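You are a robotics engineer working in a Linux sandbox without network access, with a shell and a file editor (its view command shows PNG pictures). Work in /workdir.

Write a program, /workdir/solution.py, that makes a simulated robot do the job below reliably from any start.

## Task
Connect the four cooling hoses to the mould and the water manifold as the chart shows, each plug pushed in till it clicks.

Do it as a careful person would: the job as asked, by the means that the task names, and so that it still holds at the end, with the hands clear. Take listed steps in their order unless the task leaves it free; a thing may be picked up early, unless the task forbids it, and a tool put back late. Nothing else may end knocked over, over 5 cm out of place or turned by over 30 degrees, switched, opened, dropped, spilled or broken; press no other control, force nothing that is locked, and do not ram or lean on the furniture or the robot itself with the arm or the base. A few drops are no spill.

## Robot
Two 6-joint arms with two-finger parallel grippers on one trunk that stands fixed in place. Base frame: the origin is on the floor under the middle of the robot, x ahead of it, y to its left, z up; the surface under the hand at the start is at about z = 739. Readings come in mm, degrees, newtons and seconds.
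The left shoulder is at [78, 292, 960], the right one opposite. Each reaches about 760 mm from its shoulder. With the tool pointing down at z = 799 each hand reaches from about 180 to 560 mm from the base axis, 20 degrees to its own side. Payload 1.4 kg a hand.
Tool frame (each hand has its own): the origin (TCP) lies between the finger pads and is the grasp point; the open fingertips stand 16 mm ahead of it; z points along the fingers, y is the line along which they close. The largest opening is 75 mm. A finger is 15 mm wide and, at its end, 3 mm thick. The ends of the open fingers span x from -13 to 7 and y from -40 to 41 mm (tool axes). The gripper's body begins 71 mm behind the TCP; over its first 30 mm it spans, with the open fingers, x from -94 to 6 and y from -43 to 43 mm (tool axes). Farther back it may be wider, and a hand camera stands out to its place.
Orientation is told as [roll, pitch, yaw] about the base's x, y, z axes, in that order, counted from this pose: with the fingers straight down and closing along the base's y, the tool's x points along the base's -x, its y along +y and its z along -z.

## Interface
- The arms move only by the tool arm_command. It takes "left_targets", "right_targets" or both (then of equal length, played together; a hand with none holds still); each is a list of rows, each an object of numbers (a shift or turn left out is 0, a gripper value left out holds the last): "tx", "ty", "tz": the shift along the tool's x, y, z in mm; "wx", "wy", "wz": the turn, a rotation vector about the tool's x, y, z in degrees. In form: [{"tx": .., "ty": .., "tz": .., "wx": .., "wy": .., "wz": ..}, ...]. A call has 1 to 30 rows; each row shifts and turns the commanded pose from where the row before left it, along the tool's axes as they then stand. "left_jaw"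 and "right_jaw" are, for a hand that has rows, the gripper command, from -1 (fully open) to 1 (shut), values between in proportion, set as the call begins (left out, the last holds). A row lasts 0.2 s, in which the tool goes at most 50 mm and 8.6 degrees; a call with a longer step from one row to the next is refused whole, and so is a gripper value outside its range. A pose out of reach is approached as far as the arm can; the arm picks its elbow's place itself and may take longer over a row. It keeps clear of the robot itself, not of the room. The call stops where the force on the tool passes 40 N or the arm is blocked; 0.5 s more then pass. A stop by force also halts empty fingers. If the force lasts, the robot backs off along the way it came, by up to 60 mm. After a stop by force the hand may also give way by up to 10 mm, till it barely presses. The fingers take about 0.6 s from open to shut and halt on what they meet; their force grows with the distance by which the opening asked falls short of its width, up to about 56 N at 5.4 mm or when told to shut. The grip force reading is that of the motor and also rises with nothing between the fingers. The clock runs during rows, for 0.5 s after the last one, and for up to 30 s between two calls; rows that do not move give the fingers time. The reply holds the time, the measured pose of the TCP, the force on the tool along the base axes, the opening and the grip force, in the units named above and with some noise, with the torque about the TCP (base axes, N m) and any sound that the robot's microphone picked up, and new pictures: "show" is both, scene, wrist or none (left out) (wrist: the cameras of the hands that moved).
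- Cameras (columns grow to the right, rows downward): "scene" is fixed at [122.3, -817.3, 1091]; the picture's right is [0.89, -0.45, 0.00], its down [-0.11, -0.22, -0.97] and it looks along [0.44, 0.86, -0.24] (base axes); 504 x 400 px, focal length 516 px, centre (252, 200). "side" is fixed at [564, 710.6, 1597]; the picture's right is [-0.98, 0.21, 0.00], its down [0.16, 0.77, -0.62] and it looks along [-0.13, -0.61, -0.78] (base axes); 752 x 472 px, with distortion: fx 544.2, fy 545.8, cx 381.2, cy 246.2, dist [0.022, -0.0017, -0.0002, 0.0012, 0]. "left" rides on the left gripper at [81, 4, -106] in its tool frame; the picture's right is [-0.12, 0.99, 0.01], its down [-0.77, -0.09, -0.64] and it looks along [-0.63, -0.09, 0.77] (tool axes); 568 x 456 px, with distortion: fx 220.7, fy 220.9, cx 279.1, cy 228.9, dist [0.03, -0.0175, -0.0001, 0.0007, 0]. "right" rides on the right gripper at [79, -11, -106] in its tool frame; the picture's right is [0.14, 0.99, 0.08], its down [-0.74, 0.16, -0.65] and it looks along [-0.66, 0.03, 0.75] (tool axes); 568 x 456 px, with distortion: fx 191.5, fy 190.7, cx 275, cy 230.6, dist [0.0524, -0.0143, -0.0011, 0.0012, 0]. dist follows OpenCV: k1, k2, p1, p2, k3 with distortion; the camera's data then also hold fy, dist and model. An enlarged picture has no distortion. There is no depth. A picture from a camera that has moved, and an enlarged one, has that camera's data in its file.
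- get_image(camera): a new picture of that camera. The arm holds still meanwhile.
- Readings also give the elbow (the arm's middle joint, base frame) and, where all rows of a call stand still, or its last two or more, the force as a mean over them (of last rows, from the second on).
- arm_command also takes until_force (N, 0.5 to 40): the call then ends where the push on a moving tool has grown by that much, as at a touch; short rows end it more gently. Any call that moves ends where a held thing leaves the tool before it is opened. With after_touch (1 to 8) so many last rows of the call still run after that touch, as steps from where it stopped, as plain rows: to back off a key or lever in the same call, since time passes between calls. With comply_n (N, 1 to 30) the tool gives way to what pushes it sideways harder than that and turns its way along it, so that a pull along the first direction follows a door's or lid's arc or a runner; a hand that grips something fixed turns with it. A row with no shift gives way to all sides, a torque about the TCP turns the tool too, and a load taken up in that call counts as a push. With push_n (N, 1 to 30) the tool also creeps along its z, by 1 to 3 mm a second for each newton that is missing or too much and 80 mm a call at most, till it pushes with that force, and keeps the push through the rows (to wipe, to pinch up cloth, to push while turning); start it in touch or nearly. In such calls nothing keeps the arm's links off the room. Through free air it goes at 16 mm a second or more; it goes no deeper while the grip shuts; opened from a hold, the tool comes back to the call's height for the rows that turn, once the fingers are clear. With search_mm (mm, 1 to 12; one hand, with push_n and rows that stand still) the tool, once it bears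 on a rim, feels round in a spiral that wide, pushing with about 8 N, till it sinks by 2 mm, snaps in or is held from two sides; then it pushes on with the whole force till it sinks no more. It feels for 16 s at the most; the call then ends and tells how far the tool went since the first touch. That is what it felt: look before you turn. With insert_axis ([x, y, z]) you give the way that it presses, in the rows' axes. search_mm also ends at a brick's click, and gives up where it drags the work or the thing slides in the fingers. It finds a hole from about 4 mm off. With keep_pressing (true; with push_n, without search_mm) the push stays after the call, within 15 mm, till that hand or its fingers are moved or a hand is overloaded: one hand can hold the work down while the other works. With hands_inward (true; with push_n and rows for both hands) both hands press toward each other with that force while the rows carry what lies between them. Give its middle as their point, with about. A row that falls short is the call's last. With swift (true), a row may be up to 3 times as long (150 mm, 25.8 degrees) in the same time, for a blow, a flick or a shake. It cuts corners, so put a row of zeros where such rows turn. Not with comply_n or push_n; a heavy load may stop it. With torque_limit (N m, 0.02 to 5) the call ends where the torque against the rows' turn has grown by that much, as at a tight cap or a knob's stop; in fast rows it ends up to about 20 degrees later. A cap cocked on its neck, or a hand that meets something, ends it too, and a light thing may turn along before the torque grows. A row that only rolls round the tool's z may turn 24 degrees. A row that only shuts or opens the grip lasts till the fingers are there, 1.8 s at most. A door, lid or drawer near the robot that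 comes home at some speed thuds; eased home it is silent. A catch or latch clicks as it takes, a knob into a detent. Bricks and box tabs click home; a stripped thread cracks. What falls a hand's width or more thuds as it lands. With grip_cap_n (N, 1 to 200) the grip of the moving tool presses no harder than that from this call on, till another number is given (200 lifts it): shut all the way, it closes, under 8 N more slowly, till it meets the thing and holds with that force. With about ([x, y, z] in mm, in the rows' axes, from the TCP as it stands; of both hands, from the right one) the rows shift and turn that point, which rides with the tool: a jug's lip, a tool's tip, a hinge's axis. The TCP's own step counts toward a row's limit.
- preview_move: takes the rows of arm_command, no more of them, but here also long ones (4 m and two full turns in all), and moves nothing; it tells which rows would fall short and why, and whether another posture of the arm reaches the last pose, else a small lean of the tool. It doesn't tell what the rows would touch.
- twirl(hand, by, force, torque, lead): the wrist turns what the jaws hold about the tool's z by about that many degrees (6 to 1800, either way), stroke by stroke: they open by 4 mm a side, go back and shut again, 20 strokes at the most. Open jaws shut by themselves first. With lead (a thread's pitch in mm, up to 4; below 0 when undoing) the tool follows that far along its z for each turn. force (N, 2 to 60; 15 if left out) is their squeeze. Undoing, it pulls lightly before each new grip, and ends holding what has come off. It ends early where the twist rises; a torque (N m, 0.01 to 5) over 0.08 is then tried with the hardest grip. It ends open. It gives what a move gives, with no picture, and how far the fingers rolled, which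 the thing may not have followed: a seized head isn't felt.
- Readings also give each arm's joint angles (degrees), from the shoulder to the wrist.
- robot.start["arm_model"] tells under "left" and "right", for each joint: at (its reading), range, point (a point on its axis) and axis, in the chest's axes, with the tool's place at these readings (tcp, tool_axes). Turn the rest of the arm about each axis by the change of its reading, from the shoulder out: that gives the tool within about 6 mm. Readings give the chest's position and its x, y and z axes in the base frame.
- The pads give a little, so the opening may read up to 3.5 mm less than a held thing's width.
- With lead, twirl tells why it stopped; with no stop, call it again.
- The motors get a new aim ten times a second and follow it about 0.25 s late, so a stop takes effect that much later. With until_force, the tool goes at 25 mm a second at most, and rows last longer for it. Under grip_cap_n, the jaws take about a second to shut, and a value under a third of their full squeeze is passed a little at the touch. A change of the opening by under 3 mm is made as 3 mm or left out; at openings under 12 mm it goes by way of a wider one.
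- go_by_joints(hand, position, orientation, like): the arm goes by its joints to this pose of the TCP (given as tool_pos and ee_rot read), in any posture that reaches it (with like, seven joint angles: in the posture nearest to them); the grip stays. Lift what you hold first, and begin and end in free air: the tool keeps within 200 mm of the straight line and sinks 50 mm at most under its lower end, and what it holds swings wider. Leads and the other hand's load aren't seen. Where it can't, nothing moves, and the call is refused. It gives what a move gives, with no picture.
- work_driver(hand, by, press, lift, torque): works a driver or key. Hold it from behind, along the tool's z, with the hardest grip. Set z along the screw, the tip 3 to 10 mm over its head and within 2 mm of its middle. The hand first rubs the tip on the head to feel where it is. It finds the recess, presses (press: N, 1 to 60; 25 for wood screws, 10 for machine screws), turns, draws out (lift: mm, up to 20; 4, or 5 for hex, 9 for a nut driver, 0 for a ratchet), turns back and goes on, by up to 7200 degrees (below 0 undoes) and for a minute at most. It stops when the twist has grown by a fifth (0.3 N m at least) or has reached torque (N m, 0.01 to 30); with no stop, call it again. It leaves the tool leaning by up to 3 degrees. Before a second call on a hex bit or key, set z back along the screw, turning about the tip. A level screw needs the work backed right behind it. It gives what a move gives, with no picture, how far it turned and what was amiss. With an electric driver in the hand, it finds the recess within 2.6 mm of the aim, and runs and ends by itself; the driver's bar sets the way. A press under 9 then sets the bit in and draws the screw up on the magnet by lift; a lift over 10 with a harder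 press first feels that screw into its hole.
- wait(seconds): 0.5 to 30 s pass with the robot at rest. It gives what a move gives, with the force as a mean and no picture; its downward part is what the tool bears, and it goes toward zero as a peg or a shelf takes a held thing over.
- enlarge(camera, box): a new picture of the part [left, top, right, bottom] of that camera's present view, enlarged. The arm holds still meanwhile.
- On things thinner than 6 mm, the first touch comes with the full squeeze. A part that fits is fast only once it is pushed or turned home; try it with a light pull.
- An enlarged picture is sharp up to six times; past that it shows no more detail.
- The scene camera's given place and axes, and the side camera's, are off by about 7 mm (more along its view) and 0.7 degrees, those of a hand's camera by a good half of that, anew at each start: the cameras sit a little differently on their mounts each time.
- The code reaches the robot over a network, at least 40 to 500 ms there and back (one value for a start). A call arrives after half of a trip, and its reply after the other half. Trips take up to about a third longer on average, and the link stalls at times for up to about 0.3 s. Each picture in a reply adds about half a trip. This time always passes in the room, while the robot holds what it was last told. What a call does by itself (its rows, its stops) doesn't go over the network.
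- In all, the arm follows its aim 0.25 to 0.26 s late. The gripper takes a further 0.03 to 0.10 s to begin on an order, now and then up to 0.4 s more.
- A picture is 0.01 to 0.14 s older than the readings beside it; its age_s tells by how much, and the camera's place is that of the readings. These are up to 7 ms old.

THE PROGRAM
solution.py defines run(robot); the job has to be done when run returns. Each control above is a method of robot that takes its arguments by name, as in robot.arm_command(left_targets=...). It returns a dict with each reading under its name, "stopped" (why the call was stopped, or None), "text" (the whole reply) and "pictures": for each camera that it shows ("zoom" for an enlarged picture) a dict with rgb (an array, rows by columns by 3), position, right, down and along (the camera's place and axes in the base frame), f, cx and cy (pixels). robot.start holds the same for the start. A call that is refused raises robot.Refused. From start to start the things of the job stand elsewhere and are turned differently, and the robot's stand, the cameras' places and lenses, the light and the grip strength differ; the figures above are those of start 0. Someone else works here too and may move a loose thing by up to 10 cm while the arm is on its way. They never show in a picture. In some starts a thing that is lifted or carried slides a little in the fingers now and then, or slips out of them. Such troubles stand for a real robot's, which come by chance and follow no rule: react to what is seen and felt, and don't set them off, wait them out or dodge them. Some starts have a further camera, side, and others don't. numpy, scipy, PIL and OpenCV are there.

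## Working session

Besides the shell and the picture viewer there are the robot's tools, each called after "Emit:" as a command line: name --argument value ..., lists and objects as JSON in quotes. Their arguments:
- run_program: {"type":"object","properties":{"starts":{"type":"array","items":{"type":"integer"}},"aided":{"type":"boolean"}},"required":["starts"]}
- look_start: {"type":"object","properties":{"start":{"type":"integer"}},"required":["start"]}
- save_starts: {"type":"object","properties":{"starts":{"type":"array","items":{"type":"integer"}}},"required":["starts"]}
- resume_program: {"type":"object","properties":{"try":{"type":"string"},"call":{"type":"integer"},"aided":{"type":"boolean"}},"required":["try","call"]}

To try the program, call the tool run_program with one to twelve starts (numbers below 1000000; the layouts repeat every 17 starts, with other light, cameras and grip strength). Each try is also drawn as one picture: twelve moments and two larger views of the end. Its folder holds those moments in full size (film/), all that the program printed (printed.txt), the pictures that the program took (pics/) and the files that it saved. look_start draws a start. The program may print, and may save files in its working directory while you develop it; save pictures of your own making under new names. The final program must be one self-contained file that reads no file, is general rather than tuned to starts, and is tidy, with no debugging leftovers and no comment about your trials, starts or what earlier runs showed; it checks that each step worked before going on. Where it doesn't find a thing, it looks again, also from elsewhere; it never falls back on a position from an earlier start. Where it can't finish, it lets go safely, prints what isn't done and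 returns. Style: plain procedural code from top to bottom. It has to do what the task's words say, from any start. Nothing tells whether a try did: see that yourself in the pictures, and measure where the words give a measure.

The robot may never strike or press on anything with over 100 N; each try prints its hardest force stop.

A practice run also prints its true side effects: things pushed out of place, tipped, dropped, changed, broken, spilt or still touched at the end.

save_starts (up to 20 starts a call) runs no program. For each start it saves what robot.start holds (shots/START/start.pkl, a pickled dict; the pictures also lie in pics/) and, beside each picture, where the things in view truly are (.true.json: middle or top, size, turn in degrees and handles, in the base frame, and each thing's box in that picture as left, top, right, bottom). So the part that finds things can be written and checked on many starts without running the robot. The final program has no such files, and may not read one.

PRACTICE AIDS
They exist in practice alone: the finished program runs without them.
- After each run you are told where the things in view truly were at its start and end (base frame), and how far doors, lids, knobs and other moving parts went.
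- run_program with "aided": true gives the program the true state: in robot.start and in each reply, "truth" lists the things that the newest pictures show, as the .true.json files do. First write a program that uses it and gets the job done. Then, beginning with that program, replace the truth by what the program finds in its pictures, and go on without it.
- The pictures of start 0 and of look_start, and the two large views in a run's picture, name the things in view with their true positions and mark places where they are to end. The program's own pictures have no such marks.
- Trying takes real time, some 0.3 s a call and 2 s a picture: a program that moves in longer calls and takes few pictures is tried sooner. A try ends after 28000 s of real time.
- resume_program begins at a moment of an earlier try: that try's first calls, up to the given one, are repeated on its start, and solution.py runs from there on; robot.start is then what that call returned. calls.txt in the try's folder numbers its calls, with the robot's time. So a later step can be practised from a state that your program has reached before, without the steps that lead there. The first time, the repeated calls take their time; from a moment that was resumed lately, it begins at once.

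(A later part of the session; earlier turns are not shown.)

```bash
cd /workdir && cat src/e_plug.py src/f_plan.py
```

```text
# ---------------------------------------------------------------- seeing the hoses and plugs

def colour_maps(view):
    """How much of each hose colour each pixel has.  Brass counts as yellow."""
    if "maps" not in view:
        rgb = cv2.GaussianBlur(view["rgb"].astype(np.float32), (0, 0), 0.7) + 4
        pixels = rgb[::4, ::4].reshape(-1, 3)
        grey = pixels[(np.ptp(pixels, axis=1) < 0.27 * pixels.max(axis=1)) & (pixels.min(axis=1) > 55)]
        cast = np.median(grey / grey.mean(axis=1, keepdims=True), axis=0) if len(grey) > 200 else np.float32(1)
        hue, saturation, _ = cv2.split(cv2.cvtColor(rgb / cast, cv2.COLOR_RGB2HSV))
        strength = np.clip((saturation - 0.2) / 0.3, 0, 1)
        view["maps"] = {colour: strength * (np.abs(wrap(hue - middle)) < width) for colour, (middle, width) in HUES.items()}
    return view["maps"]


def any_colour(view):
    return sum(colour_maps(view).values())


def outline(view, tips, axes, size):
    """Points on the outlines of plugs as a camera sees them, and the outward directions there."""
    tips, axes = np.reshape(tips, (-1, 1, 3)), np.reshape(axes, (-1, 1, 3))
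    middles = tips - size * OUTLINE[:, :1] * axes
    sight = unit(middles - view["eye"])
    side = unit(np.cross(axes, sight))
    along, round_rim = np.cross(sight, side), np.cross(axes, side)
    tilt = np.sum(along * round_rim, axis=-1, keepdims=True)
    cosine, sine = np.cos(np.radians(OUTLINE[:, 2:])), np.sin(np.radians(OUTLINE[:, 2:]))
    points = middles + size * OUTLINE[:, 1:2] * (cosine * side + sine * np.sign(tilt) * round_rim)
    return points, unit(cosine * (np.abs(tilt) + 1e-6) * side + sine * along)


def shades(view, colour, points):
    """How much the points near outlines show of what belongs there: the hose's colour or brass."""
    maps, pixels = colour_maps(view), project(view, points)
    return np.where(ON_SLEEVE, sample(maps[colour], pixels), sample(maps["yellow"], pixels))


def contrast(view, colour, tips, axes, size, band=1.5):
    """For each outline point, from -1 to 1, how well the picture bears out a plug's edge there."""
    points, outward = outline(view, tips, axes, size)
    return shades(view, colour, points - band * outward) - shades(view, colour, points + band * outward)


def find_edges(view, plug, size, reach):
    """The edges within reach of a plug's outline, as normals of planes through the camera, scaled by their trust."""
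    points, outward = outline(view, plug["tip"], plug["axis"], size)
    steps = np.arange(-reach - 1, reach + 1.01, 0.2)[:, None]
    profile = shades(view, plug["colour"], points + steps[..., None] * outward)
    drop = np.maximum(profile[:-10] - profile[10:], 0)
    middle = steps[5:-5]
    peak = middle[(drop * (1 - 0.3 * np.abs(middle) / reach)).argmax(axis=0), 0]
    near = drop ** 2 * (np.abs(middle - peak) < 1.5) + 1e-9
    edges = points[0] + outward[0] * ((near * middle).sum(axis=0) / near.sum(axis=0))[:, None]
    sight = unit(edges - view["eye"])
    normals = unit(outward[0] - sight * np.sum(sight * outward[0], axis=1, keepdims=True))
    return normals * np.clip(2.5 * drop.max(axis=0) - 0.6, 0, 1)[:, None] * view.get("trusted", 1)


def fit_plug(views, plug, size, expectation):
    """Move a plug till its outline lies on the edges in the pictures.  expectation gives further residuals."""
    def posed(x):
        return dict(plug, tip=x[:3], axis=unit(x[3:6]))

    def misses(x, planes):
        gaps = [np.sum((outline(view, x[:3], unit(x[3:6]), size)[0][0] - view["eye"]) * normals, axis=1)
                + blur * np.linalg.norm(normals, axis=1) for view, normals, blur in zip(views, planes, x[6:])]
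        return np.r_[np.tanh(np.concatenate(gaps) / (0.5 * reach)), np.linalg.norm(x[3:6]) - 30, x[6:] / 0.3,
                     expectation(posed(x))]

    x = np.r_[plug["tip"], 30 * plug["axis"], np.zeros(len(views))]
    for reach in (5, 4, 3, 2, 2):
        planes = [find_edges(view, posed(x), size, reach) for view in views]
        x = least_squares(misses, x, args=(planes,), method="lm", max_nfev=25).x
    scores = [contrast(view, plug["colour"], x[:3], unit(x[3:6]), size).mean() for view in views]
    return dict(posed(x), scores=scores)


def on_table(rig, view, pixels, height):
    rays = bearings(view, pixels) @ view["axes"].T
    return view["eye"] + rays * (rig["origin"][2] + height - view["eye"][2]) / np.minimum(rays[:, 2:], -0.01)


def lying(rig):
    """The expectation for a loose plug: most likely flat on the table."""
    def expectation(plug):
        height = middle_of(plug)[2] - rig["origin"][2] - PLUG_RADIUS * rig["size"]
        return [np.arcsinh(height / 2), min(height + 2, 0), plug["axis"][2] / 0.15]
    return expectation


def middle_of(plug):
    return plug["tip"] - 27 * plug["axis"]


def loose_plugs(rig, view):
    """The plugs that lie loose in a picture: thick brass patches that have a plug's outline."""
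    thickness = cv2.distanceTransform(ndimage.binary_fill_holes(colour_maps(view)["yellow"] > 0.3).astype(np.uint8)
                                      & (cv2.blur(colour_maps(view)["yellow"], (9, 9)) > 0.1), cv2.DIST_L2, 5)
    rows, columns = np.nonzero((thickness > 2) & (thickness == ndimage.maximum_filter(thickness, 5)))
    spots = on_table(rig, view, np.c_[columns, rows], PLUG_RADIUS)
    radii = thickness[rows, columns] * ((spots - view["eye"]) @ view["axes"][:, 2]) / view["f"]
    turns = [(turn([0, 0, yaw]), [ahead, aside, 0]) for yaw in range(0, 360, 8)
             for ahead in range(18, 37, 3) for aside in (-3, 0, 3)]
    shifts, axes = np.array([[frame @ shift, frame[:, 0]] for frame, shift in turns]).transpose(1, 0, 2)
    tried, plugs = [], []
    for i in np.argsort(-radii):
        spot = spots[i]
        sight = np.linspace(spot, view["eye"], 80)
        if (radii[i] < 6 or any(np.linalg.norm(spot - other) < 12 for other in tried) or not on_bench(rig, spot, -30)
                or clearance(rig, sight).min() < 1):
            continue
        tried.append(spot)
        scores = np.array([contrast(view, colour, spot + shifts, axes, rig["size"], 2.2).mean(axis=1) for colour in HUES])
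        colour, best = np.unravel_index(scores.argmax(), scores.shape)
        opposite = np.where(axes @ axes[best] < 0, scores[colour], -1).argmax()
        fits = [fit_plug([view], {"colour": list(HUES)[colour], "tip": spot + shifts[k], "axis": axes[k]},
                         rig["size"], lying(rig)) for k in (best, opposite) if scores[colour, k] > 0.3]
        plugs += [dict(plug, view=view) for plug in fits if plug["scores"][0] > 0.47]
    return distinct(plugs)


def distinct(plugs):
    """The best of each group of sightings of one plug."""
    kept = []
    for plug in sorted(plugs, key=lambda plug: -plug["scores"][0]):
        if all(np.linalg.norm((middle_of(plug) - middle_of(other))[:2]) > (30 if plug["colour"] == other["colour"] else 14)
               for other in kept):
            kept.append(plug)
    return kept


# ---------------------------------------------------------------- choosing what to do

def gripper_points(opening):
    """Points on the outside of the fingers, the gripper's body and the camera, in the tool's axes."""
    depths = [-62, -42, -20, 0, 13.7]
    z, share, side = (grid.ravel() for grid in np.meshgrid(np.linspace(-62, 13.7, 14), np.linspace(0, 1, 5), [-1, 1]))
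    front, thickness = np.interp(z, depths, [-85, -50, -33, -17, -6]), np.interp(z, depths, [26, 20, 12, 6, 2.5])
    fingers = np.c_[FINGERTIP[0] + share * (front - FINGERTIP[0]), side * (opening / 2 + thickness), z]
    return np.vstack([fingers, np.mgrid[-94:6:8j, -44:44:7j, -115:-71:4j].reshape(3, -1).T,
                      np.mgrid[30:105:6j, -34:34:5j, -135:-90:4j].reshape(3, -1).T])


def plug_axes(axis, roll=0.0):
    return turn([0, 0, heading(axis)]) @ turn([0, -np.degrees(np.arcsin(axis[2])), 0]) @ turn([roll, 0, 0])


def grasp_pose(rig, plug, grasp):
    """The tool's pose for a grasp of a plug, and the direction from which it comes."""
    axes = plug_axes(plug["axis"], grasp["roll"])
    tool = axes @ attitude(grasp["yaw"], grasp["lean"])
    position = plug["tip"] + axes @ [-grasp["back"] * rig["size"], 0, 5.5]
    corners = np.array([[x, y * (grasp["opening"] / 2 + 2.5), FINGERTIP[2]] for x in (-6, 6.5) for y in (-1, 1)])
    sunk = rig["origin"][2] - 1 - (position + corners @ tool.T)[:, 2].min()
    return position + axes[:, 2] * max(sunk, 0) / axes[2, 2], tool, axes[:, 2]


def crowding(plug, opening):
    """How much of the places where the fingers come down beside a plug is taken by hoses or plugs, from 0 to 1."""
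    view, axes = plug["view"], plug_axes(plug["axis"])
    aside = np.linspace(9, opening / 2 + 4, 8)
    back, left = np.meshgrid(np.arange(-48, -24, 3), np.r_[-aside, aside])
    points = plug["tip"] + np.dstack([back, left, np.full(back.shape, -3)]) @ axes.T
    beside = np.abs(unit(np.cross(points - view["eye"], plug["axis"])) @ (plug["tip"] - view["eye"])) > 10.5
    return np.sum(sample(any_colour(view), project(view, points)) * beside) / (beside.sum() + 1)


def best_grasp(bot, rig, hand, plug, ready, margin=0.0):
    """The cheapest grasp of a plug as (cost, grasp); with ready, only such that it can go straight into a port."""
    holds = [(0, HOLD_LEAN, HOLD_BACK)] if ready else [(0, 33, 34), (0, 15, 30), (0, 0, 28), (180, 0, 26), (180, 25, 22)]
    crowded = {opening: crowding(plug, opening) if "view" in plug else 0 for opening in (30, 22)}
    best = (np.inf, None)
    for (yaw, lean, back), roll, opening in itertools.product(holds, (0, 8, -8, 16, -16, 23, -23, 30, -30), crowded):
        cost = (roll / 10) ** 2 + (30 - opening) / 8 + 40 * crowded[opening] + yaw / 90
        if cost >= best[0] or (ready and abs(roll) > 20 - margin):
            continue
        grasp = {"hand": hand, "yaw": yaw, "lean": lean, "back": back, "roll": roll, "opening": opening}
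        position, tool, upward = grasp_pose(rig, plug, grasp)
        room = min(joint_room(joints_for(bot, hand, position + lift * upward, tool)) for lift in (0, 50))
        if room < 1 + margin:
            continue
        gap = clearance(rig, position + gripper_points(opening) @ tool.T).min() - margin
        cost += max(5 - gap, 0) * 1.5 + max(10 - room, 0) / 4
        if cost < best[0] and gap > (1 if ready else -8):
            best = (cost, grasp)
    return best


def port_pose(rig, port, held, offset):
    """The tool's pose that points the held plug straight at a port, its tip offset from it in the rig's axes."""
    across = unit(np.cross(held["axis"], [0, 1, 0]))
    tool = rig["axes"] @ np.array([held["axis"], np.cross(across, held["axis"]), across])
    return rig["ports"][port] + rig["axes"] @ offset - tool @ held["tip"], tool


def usual_hold(rig):
    tool = attitude(0, HOLD_LEAN)
    return {"tip": tool.T @ [HOLD_BACK * rig["size"], 0, -6.5], "axis": tool.T @ [1, 0, 0]}


def reach_cost(bot, rig, hand, port):
    """How awkward a port is for a hand; infinite unless it can push there with all the force that it may need."""
    q = joints_for(bot, hand, *port_pose(rig, port, usual_hold(rig), [SEAT_DEPTH + 3, 0, 0]))
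    pushing = q + joint_torques(hand, q, 28 * rig["axes"][:, 0], rig["ports"][port]) / STIFFNESS
    return abs(q[0]) / 15 if min(joint_room(q) - 8, joint_room(pushing)) > 0 else np.inf


def choose_step(bot, rig, circuit, plugs, setbacks):
    """The easiest next step as (plug, port, grasp, ready), or None.  Unless ready, the plug must be laid anew first."""
    options = []
    for plug in plugs:
        ports = [port for port in circuit[plug["colour"]] if port not in rig["seated"]]
        mates = [other for other in plugs if other is not plug and other["colour"] == plug["colour"]]
        leftward = (plug["tip"] - mates[0]["tip"] if mates else plug["axis"]) @ rig["axes"][:, 1]
        span = np.linalg.norm(np.subtract(*[rig["ports"][port] for port in circuit[plug["colour"]]]))
        for port in ports[:1] if leftward > 0 else ports[-1:]:
            turn_cost = (span / 25 + 3 * (PORTS[port][1] > 50) + 6 * len(ports) + 10 * (1 - plug["scores"][0])
                         + 7 * setbacks.count(port))
            for hand, ready in itertools.product(HANDS, (True, False)):
                cost, grasp = best_grasp(bot, rig, hand, plug, ready)
                cost += turn_cost + (reach_cost(bot, rig, hand, port) if ready else 15)
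                options.append((cost, plug, port, grasp, ready))
    options = sorted((option for option in options if option[0] < np.inf), key=lambda option: option[0])
    dbg("options", [(round(o[0]), o[2], o[3]["hand"][0], o[4]) for o in options[:7]])  #D
    return options[0][1:] if options else None


def laying_pose(bot, rig, views, plug, port, grasp, anchor):
    """The tool's pose for laying a held plug down in a free place from which a hand can take it to its port."""
    here, places = in_rig(rig, middle_of(plug)), []
    for ahead, shift, swing in itertools.product((-80, -105, -130, -155), range(-390, 391, 30), range(-150, 180, 30)):
        middle = from_rig(rig, [ahead, here[1] + shift, PLUG_RADIUS + 2])
        axes = turn([0, 0, heading(plug["axis"]) + swing])
        pushed_back = max((middle_of(plug) - middle) @ plug["axis"], 0)
        slack = np.inf if anchor is None else max(np.linalg.norm(middle_of(plug) - anchor), 190)
        if on_bench(rig, middle, 30) and (anchor is None or np.linalg.norm(middle - anchor) < slack):
            places.append((np.linalg.norm(middle - middle_of(plug)) + pushed_back + 1.5 * abs(swing), middle, axes))
    patch = np.mgrid[-30:20:11j, -25:25:11j, -5:-5:1j].reshape(3, -1).T
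    patches = np.array([middle + patch @ axes.T for _, middle, axes in places])
    taken = np.max([sample(any_colour(view) - colour_maps(view)[plug["colour"]] * 0.7, project(view, patches))
                    for view in views], axis=0).mean(axis=1)
    takers = [hand for hand in HANDS if reach_cost(bot, rig, hand, port) < np.inf]
    for margin, i in itertools.product((10, 3, None), np.argsort([place[0] for place in places] + 1000 * taken)):
        laid = {"tip": places[i][1] + 27 * places[i][2][:, 0], "axis": places[i][2][:, 0]}
        position, tool, _ = grasp_pose(rig, laid, dict(grasp, roll=0))
        if (joint_room(joints_for(bot, grasp["hand"], position, tool)) > 2
                and clearance(rig, position + gripper_points(30) @ tool.T).min() > 8
                and (margin is None or any(best_grasp(bot, rig, hand, laid, True, margin)[1] for hand in takers))):
            dbg("  lay at", in_rig(rig, places[i][1]), heading(laid["axis"]), margin)  #D
            return position, tool
    return grasp_pose(rig, plug, grasp)[:2]
```

```bash
cd /workdir && cat src/g_act.py src/z_run.py devtail.py build.py dv.py vw.py lg.sh
```

```text
# ---------------------------------------------------------------- handling the plugs

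def at_height(rig, position, height):
    return np.r_[position[:2], rig["origin"][2] + height]


def holding(bot, rig, hand):
    return abs(bot["reply"][hand + "_width"] - GRIP_WIDTH * rig["size"]) < 2


def let_go(bot, rig, hand):
    """Open the fingers a little and take the hand up and away."""
    position, tool = tool_pose(bot, hand)
    move(bot, hand, [(position, tool)], opening=max(26, bot["reply"][hand + "_width"] + 6), rest=3)
    clear = position + 30 * unit(UP - tool[:, 2])
    move(bot, hand, [(clear, tool)], step=10)
    move(bot, hand, [(at_height(rig, clear - 30 * tool[:, 2], 170), tool)], step=20)


def pick(bot, rig, plug, grasp, ready):
    """Look closely at a plug from two sides and close the fingers on it.  Returns the plug and grasp, or None."""
    hand, size = grasp["hand"], rig["size"]
    facing = attitude(heading(plug["axis"]) + grasp["yaw"], 8)
    move(bot, hand, [(at_height(rig, middle_of(plug), 165), facing)], opening=30, rest=3)
    above = look_at(bot, hand, middle_of(plug), 65)
    near = [other for other in loose_plugs(rig, above)
            if other["colour"] == plug["colour"] and np.linalg.norm(middle_of(other) - middle_of(plug)) < 50]
    grasp = best_grasp(bot, rig, hand, near[0], ready)[1] if near else None
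    dbg("  above", above["n"], [(in_rig(rig, p["tip"]), p["scores"]) for p in near], grasp)  #D
    if grasp is None:
        return None
    position, tool, upward = grasp_pose(rig, near[0], grasp)
    move(bot, hand, [(position + 130 * upward, tool), (position + 70 * upward, tool)], opening=grasp["opening"], rest=3)
    behind = look_at(bot, hand, middle_of(near[0]), 50)
    nearer = near[0]["tip"] + np.arange(-8, 70, 1.5)[:, None] * unit(above["eye"] - middle_of(near[0]))
    scores = contrast(behind, plug["colour"], nearer, near[0]["axis"], size, 2.2).mean(axis=1)
    plug = fit_plug([above, behind], dict(near[0], tip=nearer[scores.argmax()]), size, lying(rig))
    grasp = best_grasp(bot, rig, hand, plug, ready)[1]
    dbg("  behind", behind["n"], in_rig(rig, plug["tip"]), np.degrees(plug["axis"][2]), *plug["scores"], grasp)  #D
    if grasp is None or min(plug["scores"]) < 0.25:
        return None
    position, tool, upward = grasp_pose(rig, plug, grasp)
    if not move(bot, hand, [(position + 50 * upward, tool), (position + 24 * upward, tool)], 15, grasp["opening"]):
        return None
    lead = settle(bot, hand, position + 24 * upward, tool, 1.3)
    descent = [joints_for(bot, hand, position + lift * upward, tool) + lead for lift in (19, 14, 9, 4, 0, -2)]
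    if not drive(bot, {hand: descent}, rest=1):
        return None
    dbg("  down", (tool_pose(bot, hand)[0] - position) @ plug_axes(plug["axis"]))  #D
    drive(bot, {hand: descent[-1:]}, opening=0, rest=5)
    dbg("  shut", (tool_pose(bot, hand)[0] - position) @ plug_axes(plug["axis"]), bot["reply"][hand + "_width"] / size)  #D
    return (plug, grasp) if bot["reply"][hand + "_width"] > 4 else None


def carry(bot, rig, hand, goal, anchor):
    """Take a held plug over the other hoses to a pose, without stretching its hose from a seated end."""
    position, tool = tool_pose(bot, hand)
    reach = np.inf if anchor is None else max(np.linalg.norm(position - anchor), np.linalg.norm(goal[0] - anchor), 170)

    def aloft(point):
        local = in_rig(rig, point)
        point = from_rig(rig, [np.clip(local[0], -150, -78), local[1], TRAVEL_HEIGHT])
        if anchor is not None:
            level = at_height(rig, anchor, TRAVEL_HEIGHT)
            spare = np.sqrt(reach ** 2 - (level[2] - anchor[2]) ** 2)
            point = level + (point - level) * min(spare / np.linalg.norm(point - level), 1)
        return point

    upward = unit(UP - tool[:, 1] * tool[2, 1])
    return (move(bot, hand, [(position + 25 * upward, tool)], step=10)
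            and move(bot, hand, [(aloft(position), tool), (aloft(goal[0]), goal[1])], step=22)
            and bot["reply"][hand + "_width"] > 4
            and move(bot, hand, [goal], step=14, rest=1))


def watch_from(bot, rig, hand, port, bearing):
    """Bring the free hand to where its camera sees a port from the side."""
    yaw = rig["yaw"] - SIDE[hand] * bearing
    for distance in range(150, 400, 15):
        position = at_height(rig, rig["ports"][port] - 35 * rig["axes"][:, 0] - distance * turn([0, 0, yaw])[:, 0], 140)
        if joint_room(joints_for(bot, hand, position, attitude(yaw, 54))) > 8:
            break
    move(bot, hand, [(position + 40 * UP, attitude(yaw, 54)), (position, attitude(yaw, 54))], opening=70, rest=3)


def measure_hold(bot, rig, hand, port, held, colour):
    """See with both cameras how the plug lies in the fingers before its port.  None if it can't be made out."""
    watcher = HANDS[hand == "left"]
    for bearing in (55, 40, 68):
        watch_from(bot, rig, watcher, port, bearing)
        position, tool = tool_pose(bot, hand)
        plug = {"colour": colour, "tip": position + tool @ held["tip"], "axis": tool @ held["axis"]}
        scene = [rig["ports"][port], plug["tip"] - 56 * plug["axis"]]
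        side, own = look_at(bot, watcher, scene, 25), look_at(bot, hand, scene, 20)
        align_to_port(rig, side, port)
        drift = align_to_port(rig, own, port)
        own["trusted"] = OUTLINE[:, :1] > 51
        position, tool = own["tool"][0] - drift, own["tool"][1]

        def between_fingers(plug):
            return [(plug["tip"] - 36 * plug["axis"] - position) @ tool[:, 1] / 0.3, plug["axis"] @ tool[:, 1] / 0.03]

        guesses = [(middle_of(plug) + tool @ [x, 0, z], tool @ turn([0, pitch, 0]) @ held["axis"])
                   for x in range(-14, 15, 2) for z in range(-12, 13, 2) for pitch in range(-24, 25, 4)]
        middles, axes = np.transpose(guesses, (1, 0, 2))
        best = contrast(side, colour, middles + 27 * axes, axes, rig["size"], 2).mean(axis=1).argmax()
        plug = fit_plug([side, own], dict(plug, tip=middles[best] + 27 * axes[best], axis=axes[best]), rig["size"],
                        between_fingers)
        note(("hold", side["n"]), plug)  #D
        dbg("  hold", side["n"], plug["scores"][0], (plug["tip"] - position) @ tool @ attitude(0, HOLD_LEAN).T, np.degrees(plug["axis"] @ tool @ attitude(0, HOLD_LEAN).T)[1:])  #D
        if plug["scores"][0] > 0.35:
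            return {"tip": tool.T @ (plug["tip"] - position - drift), "axis": tool.T @ plug["axis"]}
    return None


def fits_at_port(bot, rig, hand, port, held):
    """Whether a plug held so is held firmly and can go home without the hand meeting the mould or the table."""
    position, tool = port_pose(rig, port, held, [SEAT_DEPTH * rig["size"], 0, 0])
    points = position + gripper_points(GRIP_WIDTH) @ tool.T
    dbg("  fits", clearance(dict(rig, seated={}), points).min(), clearance(rig, points).min())  #D
    return (clearance(dict(rig, seated={}), points).min() > 0.5 and in_rig(rig, points)[:, 2].min() > 10
            and position[2] - rig["ports"][port][2] < 13 and joint_room(joints_for(bot, hand, position, tool)) > 2)


def push_home(bot, rig, hand, port, held, aim):
    """Enter the port and push harder and harder, straight through the plug, till it clicks."""
    def joints(depth, force=0.0):
        q = joints_for(bot, hand, *port_pose(rig, port, held, [depth, *aim]))
        return np.clip(q + lead + force * torques / STIFFNESS, JOINT_MIN, JOINT_MAX)

    def tip_at(force):
        position, tool = tool_pose(bot, hand, -force * torques)
        return (position + tool @ held["tip"] - rig["ports"][port]) @ rig["axes"]

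    before = port_pose(rig, port, held, [-7, *aim])
    torques = joint_torques(hand, joints_for(bot, hand, *before), rig["axes"][:, 0], rig["ports"][port])
    move(bot, hand, [port_pose(rig, port, held, [-18, *aim]), before], step=8)
    lead = settle(bot, hand, *before)
    drive(bot, {hand: [joints(depth) + SHAKE * 0.4 * (-1) ** depth for depth in range(-5, 5)] + [joints(5)]}, rest=1)
    dbg("  entered", aim, tip_at(0))  #D
    clicked, force = False, 0.0
    while not clicked and force < 31 and holding(bot, rig, hand) and not bot["reply"]["stopped"]:
        force += 3
        depth = np.clip(tip_at(0)[0], 0, 20)
        drive(bot, {hand: [joints(depth, force - 1.5), joints(depth, force)]}, rest=1)
        clicked = any(sound in bot["reply"]["text"] for sound in ("snap", "click"))
        felt = np.linalg.norm(bot["reply"][hand + "_contact_force"])
        dbg("  push", force, tip_at(force), felt)  #D
        if felt > 35.5 or (force >= 12 and tip_at(force)[0] < 2.5) or np.linalg.norm(tip_at(force)[1:]) > 12:
            break
    depth = np.clip(tip_at(force)[0], 0, 20)
    if not bot["reply"]["stopped"]:
        drive(bot, {hand: [joints(depth, less) for less in np.linspace(force, 0, 8)]}, rest=1)
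    dbg("  eased", tip_at(0), clicked)  #D
    if not clicked:
        drive(bot, {hand: [joints(back) for back in np.linspace(min(depth, tip_at(0)[0]), -20, 8)]})
    return clicked


def plug_in(bot, rig, hand, port, colour, anchor):
    """Carry the held plug to its port and push it in.  True once it has clicked."""
    held = usual_hold(rig)
    showing = [-35, 0.45 * (bot["mount"][hand][0][1] + bot["errors"][hand][10]), -8]
    if not carry(bot, rig, hand, port_pose(rig, port, held, showing), anchor):
        return False
    for aim in ((0, 0), (0, 0), (0, -2), (2, 0), (-2, 0), (0, 2)):
        move(bot, hand, [port_pose(rig, port, held, showing)], step=10)
        held = measure_hold(bot, rig, hand, port, held, colour) if holding(bot, rig, hand) else None
        if held is None or not fits_at_port(bot, rig, hand, port, held):
            return False
        if push_home(bot, rig, hand, port, held, aim):
            return True
    return False


# ---------------------------------------------------------------- the job

def get_bearings(bot):
    """Look round from many stances, measure the arms' errors, and find the rig."""
    stations, rig = [], None
    for shift in ((0, 0, 0, 0, 0), (-30, 30, 15, -8, -4)):
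        for stance in STANCES:
            move_both(bot, np.add(stance, shift), opening=0, rest=3)
            stations += [[look(bot, hand, WIDE), look(bot, hand, NARROW)] for hand in HANDS]
        tips = {hand: fingertip_ray([narrow for _, narrow in stations if narrow["hand"] == hand]) for hand in HANDS}
        miss = calibrate(bot, stations, {hand: ray for hand, ray in tips.items() if ray is not None})
        rig = find_rig([place_view(bot, view) for views in stations for view in views])
        dbg("calibrated", miss, bot["errors"], rig)  #D
        note("errors", bot["errors"]); note("rig", rig)  #D
        if rig is not None and miss < 1:
            break
    return rig


def get_circuit(bot, rig):
    """Read the chart that stands behind the manifold, till two pictures agree."""
    readings = []
    for stance, margin in itertools.product((STANCES[-1], (420, 250, 1100, -10, 60), (330, 120, 1050, 0, 65)), (170, 300)):
        move_both(bot, stance, rest=2)
        for hand in HANDS:
            circuit = read_chart(look_at(bot, hand, from_rig(rig, [[280, MANIFOLD + left, 170] for left in (-90, 90)]), margin))
            if circuit is not None and circuit in readings:
                return circuit
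            readings.append(circuit)
    return None


def survey(bot, rig, variant):
    """Pictures of the whole table from above, each variant from another place."""
    ahead, aside, yaw = ((-150, 200, 0), (-100, 300, 0), (-190, 130, 0), (-80, 150, -25), (-200, 350, 20))[variant % 5]
    paths = {}
    for hand in HANDS:
        left = in_rig(rig, np.array([400, SIDE[hand] * aside, 0]))[1]
        paths[hand] = path_through(bot, hand, [(from_rig(rig, [ahead, left, 260]), attitude(SIDE[hand] * yaw, 0))])
    drive(bot, paths, opening=0, rest=3)
    return [look_at(bot, hand, np.array([[x, SIDE[hand] * y, rig["origin"][2]] for x in (220, 620) for y in strip]))
            for hand in HANDS for strip in ((-100, 350), (230, 680))]


def seated_gap(bot, rig, port):
    """How far a port's plug is seen to stand out from home, from where the hands are; None if it isn't seen."""
    axis = rig["axes"][:, 0]
    home = {"colour": rig["seated"][port], "tip": rig["ports"][port] + SEAT_DEPTH * rig["size"] * axis, "axis": axis}

    def in_line(plug):
        return np.r_[np.cross(plug["tip"] - home["tip"], axis) / 1.5, np.cross(plug["axis"], axis) / 0.05]

    fits = [fit_plug([look_at(bot, hand, middle_of(home), 50)], home, rig["size"], in_line) for hand in HANDS]
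    dbg("  seated", port, [(round(float(f["scores"][0]), 2), round(float((home["tip"] - f["tip"]) @ axis), 1)) for f in fits])  #D
    best = max(fits, key=lambda fit: fit["scores"][0])
    return (home["tip"] - best["tip"]) @ axis if best["scores"][0] > 0.3 else None


def do_step(bot, rig, circuit, views, plug, port, grasp, ready):
    """Pick a plug up and put it into its port or, failing that, in a better place.  True if that went as meant."""
    hand, colour = grasp["hand"], plug["colour"]
    anchors = [rig["ports"][other] - 50 * rig["axes"][:, 0] for other in circuit[colour] if other in rig["seated"]]
    anchor = anchors[0] if anchors else None
    other_hand = HANDS[hand == "left"]
    move(bot, other_hand, [mirrored(other_hand, *PARKED)])
    picked, done = pick(bot, rig, plug, grasp, ready), False
    if picked and ready and holding(bot, rig, hand):
        done = plug_in(bot, rig, hand, port, colour, anchor)
        move(bot, other_hand, [mirrored(other_hand, *PARKED)])
    if done:
        rig["seated"][port] = colour
    elif picked and bot["reply"][hand + "_width"] > 4:
        done = carry(bot, rig, hand, laying_pose(bot, rig, views, picked[0], port, picked[1], anchor), anchor) and not ready
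    let_go(bot, rig, hand)
    return done


def connect_hoses(bot, rig, circuit):
    setbacks, variant = [], 0
    for _ in range(22):
        views = survey(bot, rig, variant)
        plugs = distinct([plug for view in views for plug in loose_plugs(rig, view)])
        dbg("SURVEY", views[0]["n"], "call", _D["calls"], [(p["colour"][0], *in_rig(rig, middle_of(p)).round().astype(int).tolist(), round(heading(p["axis"])), round(100 * p["scores"][0])) for p in plugs])  #D
        if len(rig["seated"]) == len(PORTS):
            for port in rig["seated"]:
                seated_gap(bot, rig, port)
            return
        step = choose_step(bot, rig, circuit, plugs, setbacks)
        if step is None:
            variant += 1
            continue
        done = do_step(bot, rig, circuit, views, *step)
        dbg("STEP", step[0]["colour"], step[1], step[2]["hand"], "ready" if step[3] else "relay", done)  #D
        if not done:
            setbacks.append(step[1])
            variant += 1


def run(robot):
    bot = wake(robot)
    rig = get_bearings(bot)
    circuit = get_circuit(bot, rig)
    dbg(circuit)  #D
    connect_hoses(bot, rig, circuit)
    move_both(bot, PARKED)
    print("Connected:", rig["seated"])


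import pickle as _pk, time as _tm, traceback as _tb
np.set_printoptions(precision=1, suppress=True, linewidth=220)
_D = {"views": [], "trace": [], "f": None, "t0": _tm.time(), "truth": None, "notes": {}}
def dbg(*a):
    print(*[round(float(x), 2) if isinstance(x, (float, np.floating)) else x for x in a], file=_D["f"], flush=True)
def note(k, v): _D["notes"][k] = v
def trace(bot, paths):
    o = bot["reply"]
    extra = [l for l in o["text"].split("\n") if not l.startswith(("left_", "right_", "chest", "time_s", "left joints", "right joints", "stops so"))]
    _D["trace"].append(({h: bot["command"][h] for h in paths}, {k: v for k, v in o.items() if k not in ("pictures", "truth")}))
    if extra: dbg("   !! t", o["time_s"], "call", _D["calls"], extra)
def keep(bot, view):
    view["n"] = len(_D["views"]); view["truth"] = _D["truth"]; view["t"] = bot["reply"]["time_s"]; view["call"] = _D["calls"]
    _D["views"].append(view)
    for v in _D["views"][:-30]: v.pop("maps", None)
class _Spy:
    def __init__(s, r): s.r = r; s.start = r.start; s.Refused = r.Refused; _D["calls"] = 0
    def __getattr__(s, n):
        def f(**k):
            _D["calls"] += 1
            o = getattr(s.r, n)(**k); _D["truth"] = o.get("truth")
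            return o
        return f
_run = run
def run(robot):
    _D["f"] = open("log.txt", "w")
    try: _run(_Spy(robot))
    except Exception:
        dbg(_tb.format_exc()); print("CRASH")
    finally:
        dbg("real time", _tm.time() - _D["t0"], "cpu", _tm.process_time(), "calls", _D["calls"])
        for v in _D["views"]: v.pop("maps", None)
        _pk.dump({"views": _D["views"], "trace": _D["trace"], "start": robot.start, "notes": _D["notes"]}, open("log.pkl", "wb"))
import glob,sys
src=''.join(open(f).read() for f in sorted(glob.glob('/workdir/src/*.py')))
open('/workdir/sol.py','w').write(src+open('/workdir/devtail.py').read())
if 'final' in sys.argv: open('/workdir/solution.py','w').write(''.join(l for l in src.splitlines(True) if not l.rstrip().endswith('#D')))
elif 'lib' not in sys.argv: open('/workdir/solution.py','w').write(open('/workdir/sol.py').read())
import sol,pickle,types,sys,time,os,cv2,numpy as np
from sol import *
from mont import mont
from vw import up
sol._D['f']=sys.stdout
def load(k,cal=True):
    L=pickle.load(open(f'data/{k}.pkl' if isinstance(k,int) else f'runs/{k}/log.pkl','rb'))
    bot=wake(types.SimpleNamespace(start=L['start']))
    if 'errors' in L['notes']: bot['errors']=L['notes']['errors']
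    elif cal and os.path.exists(f'data/e{k}.pkl'): bot['errors']=pickle.load(open(f'data/e{k}.pkl','rb'))
    V=[place_view(bot,v) for v in L['views']] if isinstance(k,int) else L['views']
    return bot,V,L
def truth_plugs(T):
    out=[]
    for t in T or []:
        if 'plug' in t['name']: out.append((t['name'].split()[0],np.array(t['centre'],float)))
    return out
def draw(v,p,size,im=None,crop=42,W=150):
    c=project(v,middle_of(p));r=crop*v['f']/((middle_of(p)-v['eye'])@v['axes'][:,2]);z=W/2/r
    im=cv2.warpAffine(v['rgb'][...,::-1],np.float32([[z,0,W/2-z*c[0]],[0,z,W/2-z*c[1]]]),(W,W),flags=cv2.INTER_CUBIC)
    for u in project(v,outline(v,p['tip'],p['axis'],size)[0][0]): cv2.circle(im,tuple((((u-c)*z+W/2)*16).astype(int)),10,(255,0,255),-1,16,4)
    return up(v,im)
import sys,pickle,cv2,numpy as np
from mont import mont
def up(v,im=None):
    im=v['rgb'][...,::-1] if im is None else im
    return np.ascontiguousarray(im[::-1,::-1])
if __name__=='__main__':
    L=pickle.load(open(f'runs/{sys.argv[1]}/log.pkl','rb'));V=L['views']
    idx=eval('np.r_['+sys.argv[4]+']')
    cv2.imwrite('view/a.png',mont([up(V[i]) for i in idx],int(sys.argv[2]),int(sys.argv[3]),[V[i]['n'] for i in idx]))
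#!/bin/bash
grep -E "${2:-.}" runs/$1/log.txt | tr -d "'," | sed 's/np.float32//g;s/array//g;s/hand: //;s/  */ /g' | cut -c1-${3:-200}
```

View /workdir/start0/pics/000_side.png

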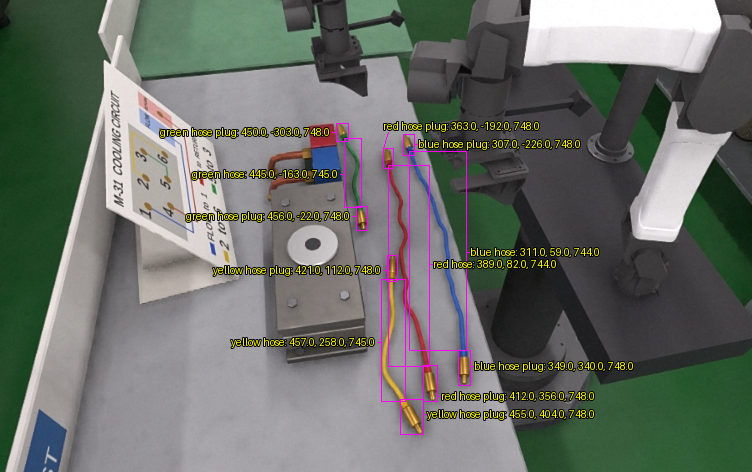

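```bash
cd /workdir && ls runs runs/011_start0 runs/011_start0/film shots shots/0 view; ./lg.sh 011_start0 'SURVEY|STEP|down|shut|!!' 260 | head -70
```

```text
runs:
002_start0
003_start0
003_start13
003_start7
004_start0
005_start0
006_start0
007_start0
008_start0
009_start1
009_start2
009_start3
009_start4
009_start5
009_start6
009_start7
009_start8
010_start10
010_start11
010_start12
010_start13
010_start14
010_start15
010_start16
010_start9
011_start0
012_start0
012_start3

runs/011_start0:
calls.txt
film
film.png
log.pkl
log.txt
pics
printed.txt
solution.py

runs/011_start0/film:
00_0s.png
01_69s.png
02_111s.png
03_192s.png
04_271s.png
05_430s.png
06_596s.png
07_869s.png
08_1016s.png
09_1253s.png
10_1462s.png
11_1726s.png

shots:
0
1
10
11
12
13
14
15
16
17
18
19
2
3
4
5
6
7
8
9

shots/0:
pics
start.pkl

view:
a.png
b.png
SURVEY 50 call 68 [(b -168 -359 10 -91 100) (b -156 213 9 74 99) (r -115 -322 10 -96 98) (r -95 231 9 85 98) (y -55 282 9 107 96) (g -31 -145 9 87 95) (g -22 -428 9 -85 95) (y -73 -14 10 -106 93)]
 down [1.4 8.2 3.5]
 shut [0.7 0.5 1.9] 0.0
STEP yellow 6 left ready False
SURVEY 56 call 87 [(b -168 -359 9 -90 99) (r -114 -322 9 -93 99) (b -157 213 10 74 97) (r -94 232 9 80 96) (g -22 -428 9 -85 96) (y -96 -10 9 -112 94) (y -55 281 9 103 93) (g -32 -146 9 87 92)]
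 down [0. 1.4 1.4]
 shut [0.8 0.1 1.9] 16.64
STEP green 5 right ready False
SURVEY 64 call 117 [(b -181 -360 9 -91 100) (g -132 -423 9 -107 99) (g -74 -143 9 77 97) (b -156 212 9 77 97) (r -93 232 9 79 95) (y -96 -11 9 -110 94) (y -54 281 9 104 94)]
 down [1.2 0.3 3. ]
 shut [1.3 0. 2.6] 16.64
 !! t 401.4 call 221 [heard: snap]
STEP green 3 left ready True
SURVEY 82 call 231 [(b -181 -360 9 -91 100) (r -113 -321 10 -94 98) (b -156 212 9 77 97) (g -104 110 9 66 94) (r -94 232 9 75 94) (y -54 282 9 105 93) (y -96 -6 9 -121 86)]
 down [-0.5 -0.7 -0.1]
 shut [-0.4 0.6 -1.5] 6.12
STEP green 5 left ready False
SURVEY 88 call 253 [(r -115 204 9 81 100) (y -40 282 9 100 99) (r -82 -345 10 -83 99) (g -179 93 9 92 98) (y -97 -8 10 -115 96) (b -182 -359 9 -90 71)]
 down [-1.2 0.5 2.3]
 shut [-1.1 1.8 2.3] 16.64
STEP yellow 6 left ready False
SURVEY 106 call 368 [(b -183 -359 9 -88 98) (r -83 -346 9 -80 97) (g -184 94 9 93 97) (y -107 244 10 115 95) (r -172 200 10 96 94) (b -193 213 10 83 92) (y -83 -59 36 -93 68)]
STEP red RETURN right ready False
SURVEY 111 call 379 [(b -183 -359 10 -90 100) (r -82 -346 10 -85 97) (r -172 199 9 98 97) (g -185 94 10 95 96) (y -106 243 10 117 96) (b -193 213 9 82 95) (y -79 22 10 -103 60) (y -77 -36 9 79 53)]
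STEP blue FLOW left ready False
SURVEY 116 call 390 [(b -183 -360 9 -90 99) (r -82 -347 9 -82 98) (r -172 198 9 96 97) (y -106 244 10 117 95) (g -185 93 10 94 95) (b -193 213 10 82 92) (y -84 -53 9 74 55) (y -84 -85 9 -105 55) (y -87 39 9 -109 52)]
 down [-0.1 1.1 2. ]
 shut [0.2 1. 2. ] 16.64
 !! t 806.9 call 410 [heard: thud thud thud]
STEP red 4 left ready False
SURVEY 134 call 494 [(r -97 -344 10 -97 98) (r -128 207 9 96 97) (y -104 247 9 108 96) (y -72 4 10 -94 57) (y -76 -30 9 88 48)]
 down [-2.6 -3.6 17.5]
 shut [ 0.7 -3.8 2.9] 0.0
STEP yellow 2 left ready False
SURVEY 140 call 513 [(r -98 -344 10 -97 100) (y -121 -42 9 -106 97) (r -128 206 9 94 59)]
 !! t 1049.2 call 523 [stopped in row 7 (left hand): the force on the tool passed its limit at 40 N (the readings are from after the stop); the commanded pose is now the measured one]
STEP red 4 left ready False
SURVEY 146 call 531 [(r -100 -343 9 -95 98) (r -137 207 10 96 96) (y -120 -40 9 -105 96) (y -128 254 10 112 95)]
 down [-0. -2. 15.5]
 shut [ 0.6 -4.6 15.5] 0.0
STEP yellow 2 left ready False
SURVEY 152 call 550 [(y -131 259 9 112 98) (r -99 -344 10 -96 98) (y -120 -39 9 -103 97) (r -135 207 10 97 97) (y -105 84 9 73 47)]
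 down [ 0.6 -2.1 18.5]
 shut [ 0.3 -4.9 5. ] 0.0
STEP yellow 2 left ready False
SURVEY 158 call 568 [(r -100 -344 9 -95 99) (y -120 -35 9 -101 96) (y -157 257 9 121 85) (r -143 204 9 100 75)]
STEP red RETURN right ready False
SURVEY 163 call 579 [(r -100 -343 10 -97 97) (y -120 -34 10 -102 94) (y -157 259 9 123 83) (r -143 206 9 97 61) (y -144 225 9 88 49)]
 down [0.3 2.1 1.6]
 shut [0.6 1.1 1.9] 16.83
 !! t 1388.2 call 684 [heard: snap]
STEP yellow 6 left ready True
SURVEY 181 call 694 [(r -85 -332 9 -81 98)]
 down [-1.2 1.1 1.7]
 shut [-0.4 -1.2 1.5] 16.83
 !! t 1616.6 call 798 [heard: snap]
STEP red RETURN right ready True
SURVEY 199 call 808 []
SURVEY 203 call 813 []
SURVEY 207 call 818 [(y -213 -165 9 -137 51)]
STEP yellow 2 left ready False
SURVEY 212 call 830 [(y -212 -165 9 53 50)]
STEP yellow 2 left relay False
SURVEY 217 call 841 [(y -212 -168 9 -128 52) (y -235 -231 9 71 50)]
STEP yellow 2 left ready False
 !! t 1696.1 call 848 [right hand out of reach approached as far as the arm can: row 10 (row 10: the arm would meet the other arm; short by 15.0 mm and 0.0 degrees)]
SURVEY 222 call 853 [(y -215 -157 9 21 51)]
 !! t 1704.8 call 855 ["left hand out of reach approached as far as the arm can: row 6 (row 6: the arm would meet the robots body; short by 13.0 mm and 2.0 degrees)" "stopped in row 7 (left hand): the arm was blocked (arm near the robots body); the commanded p
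STEP yellow 2 left ready False
SURVEY 227 call 864 [(y -229 -213 9 72 50)]
```

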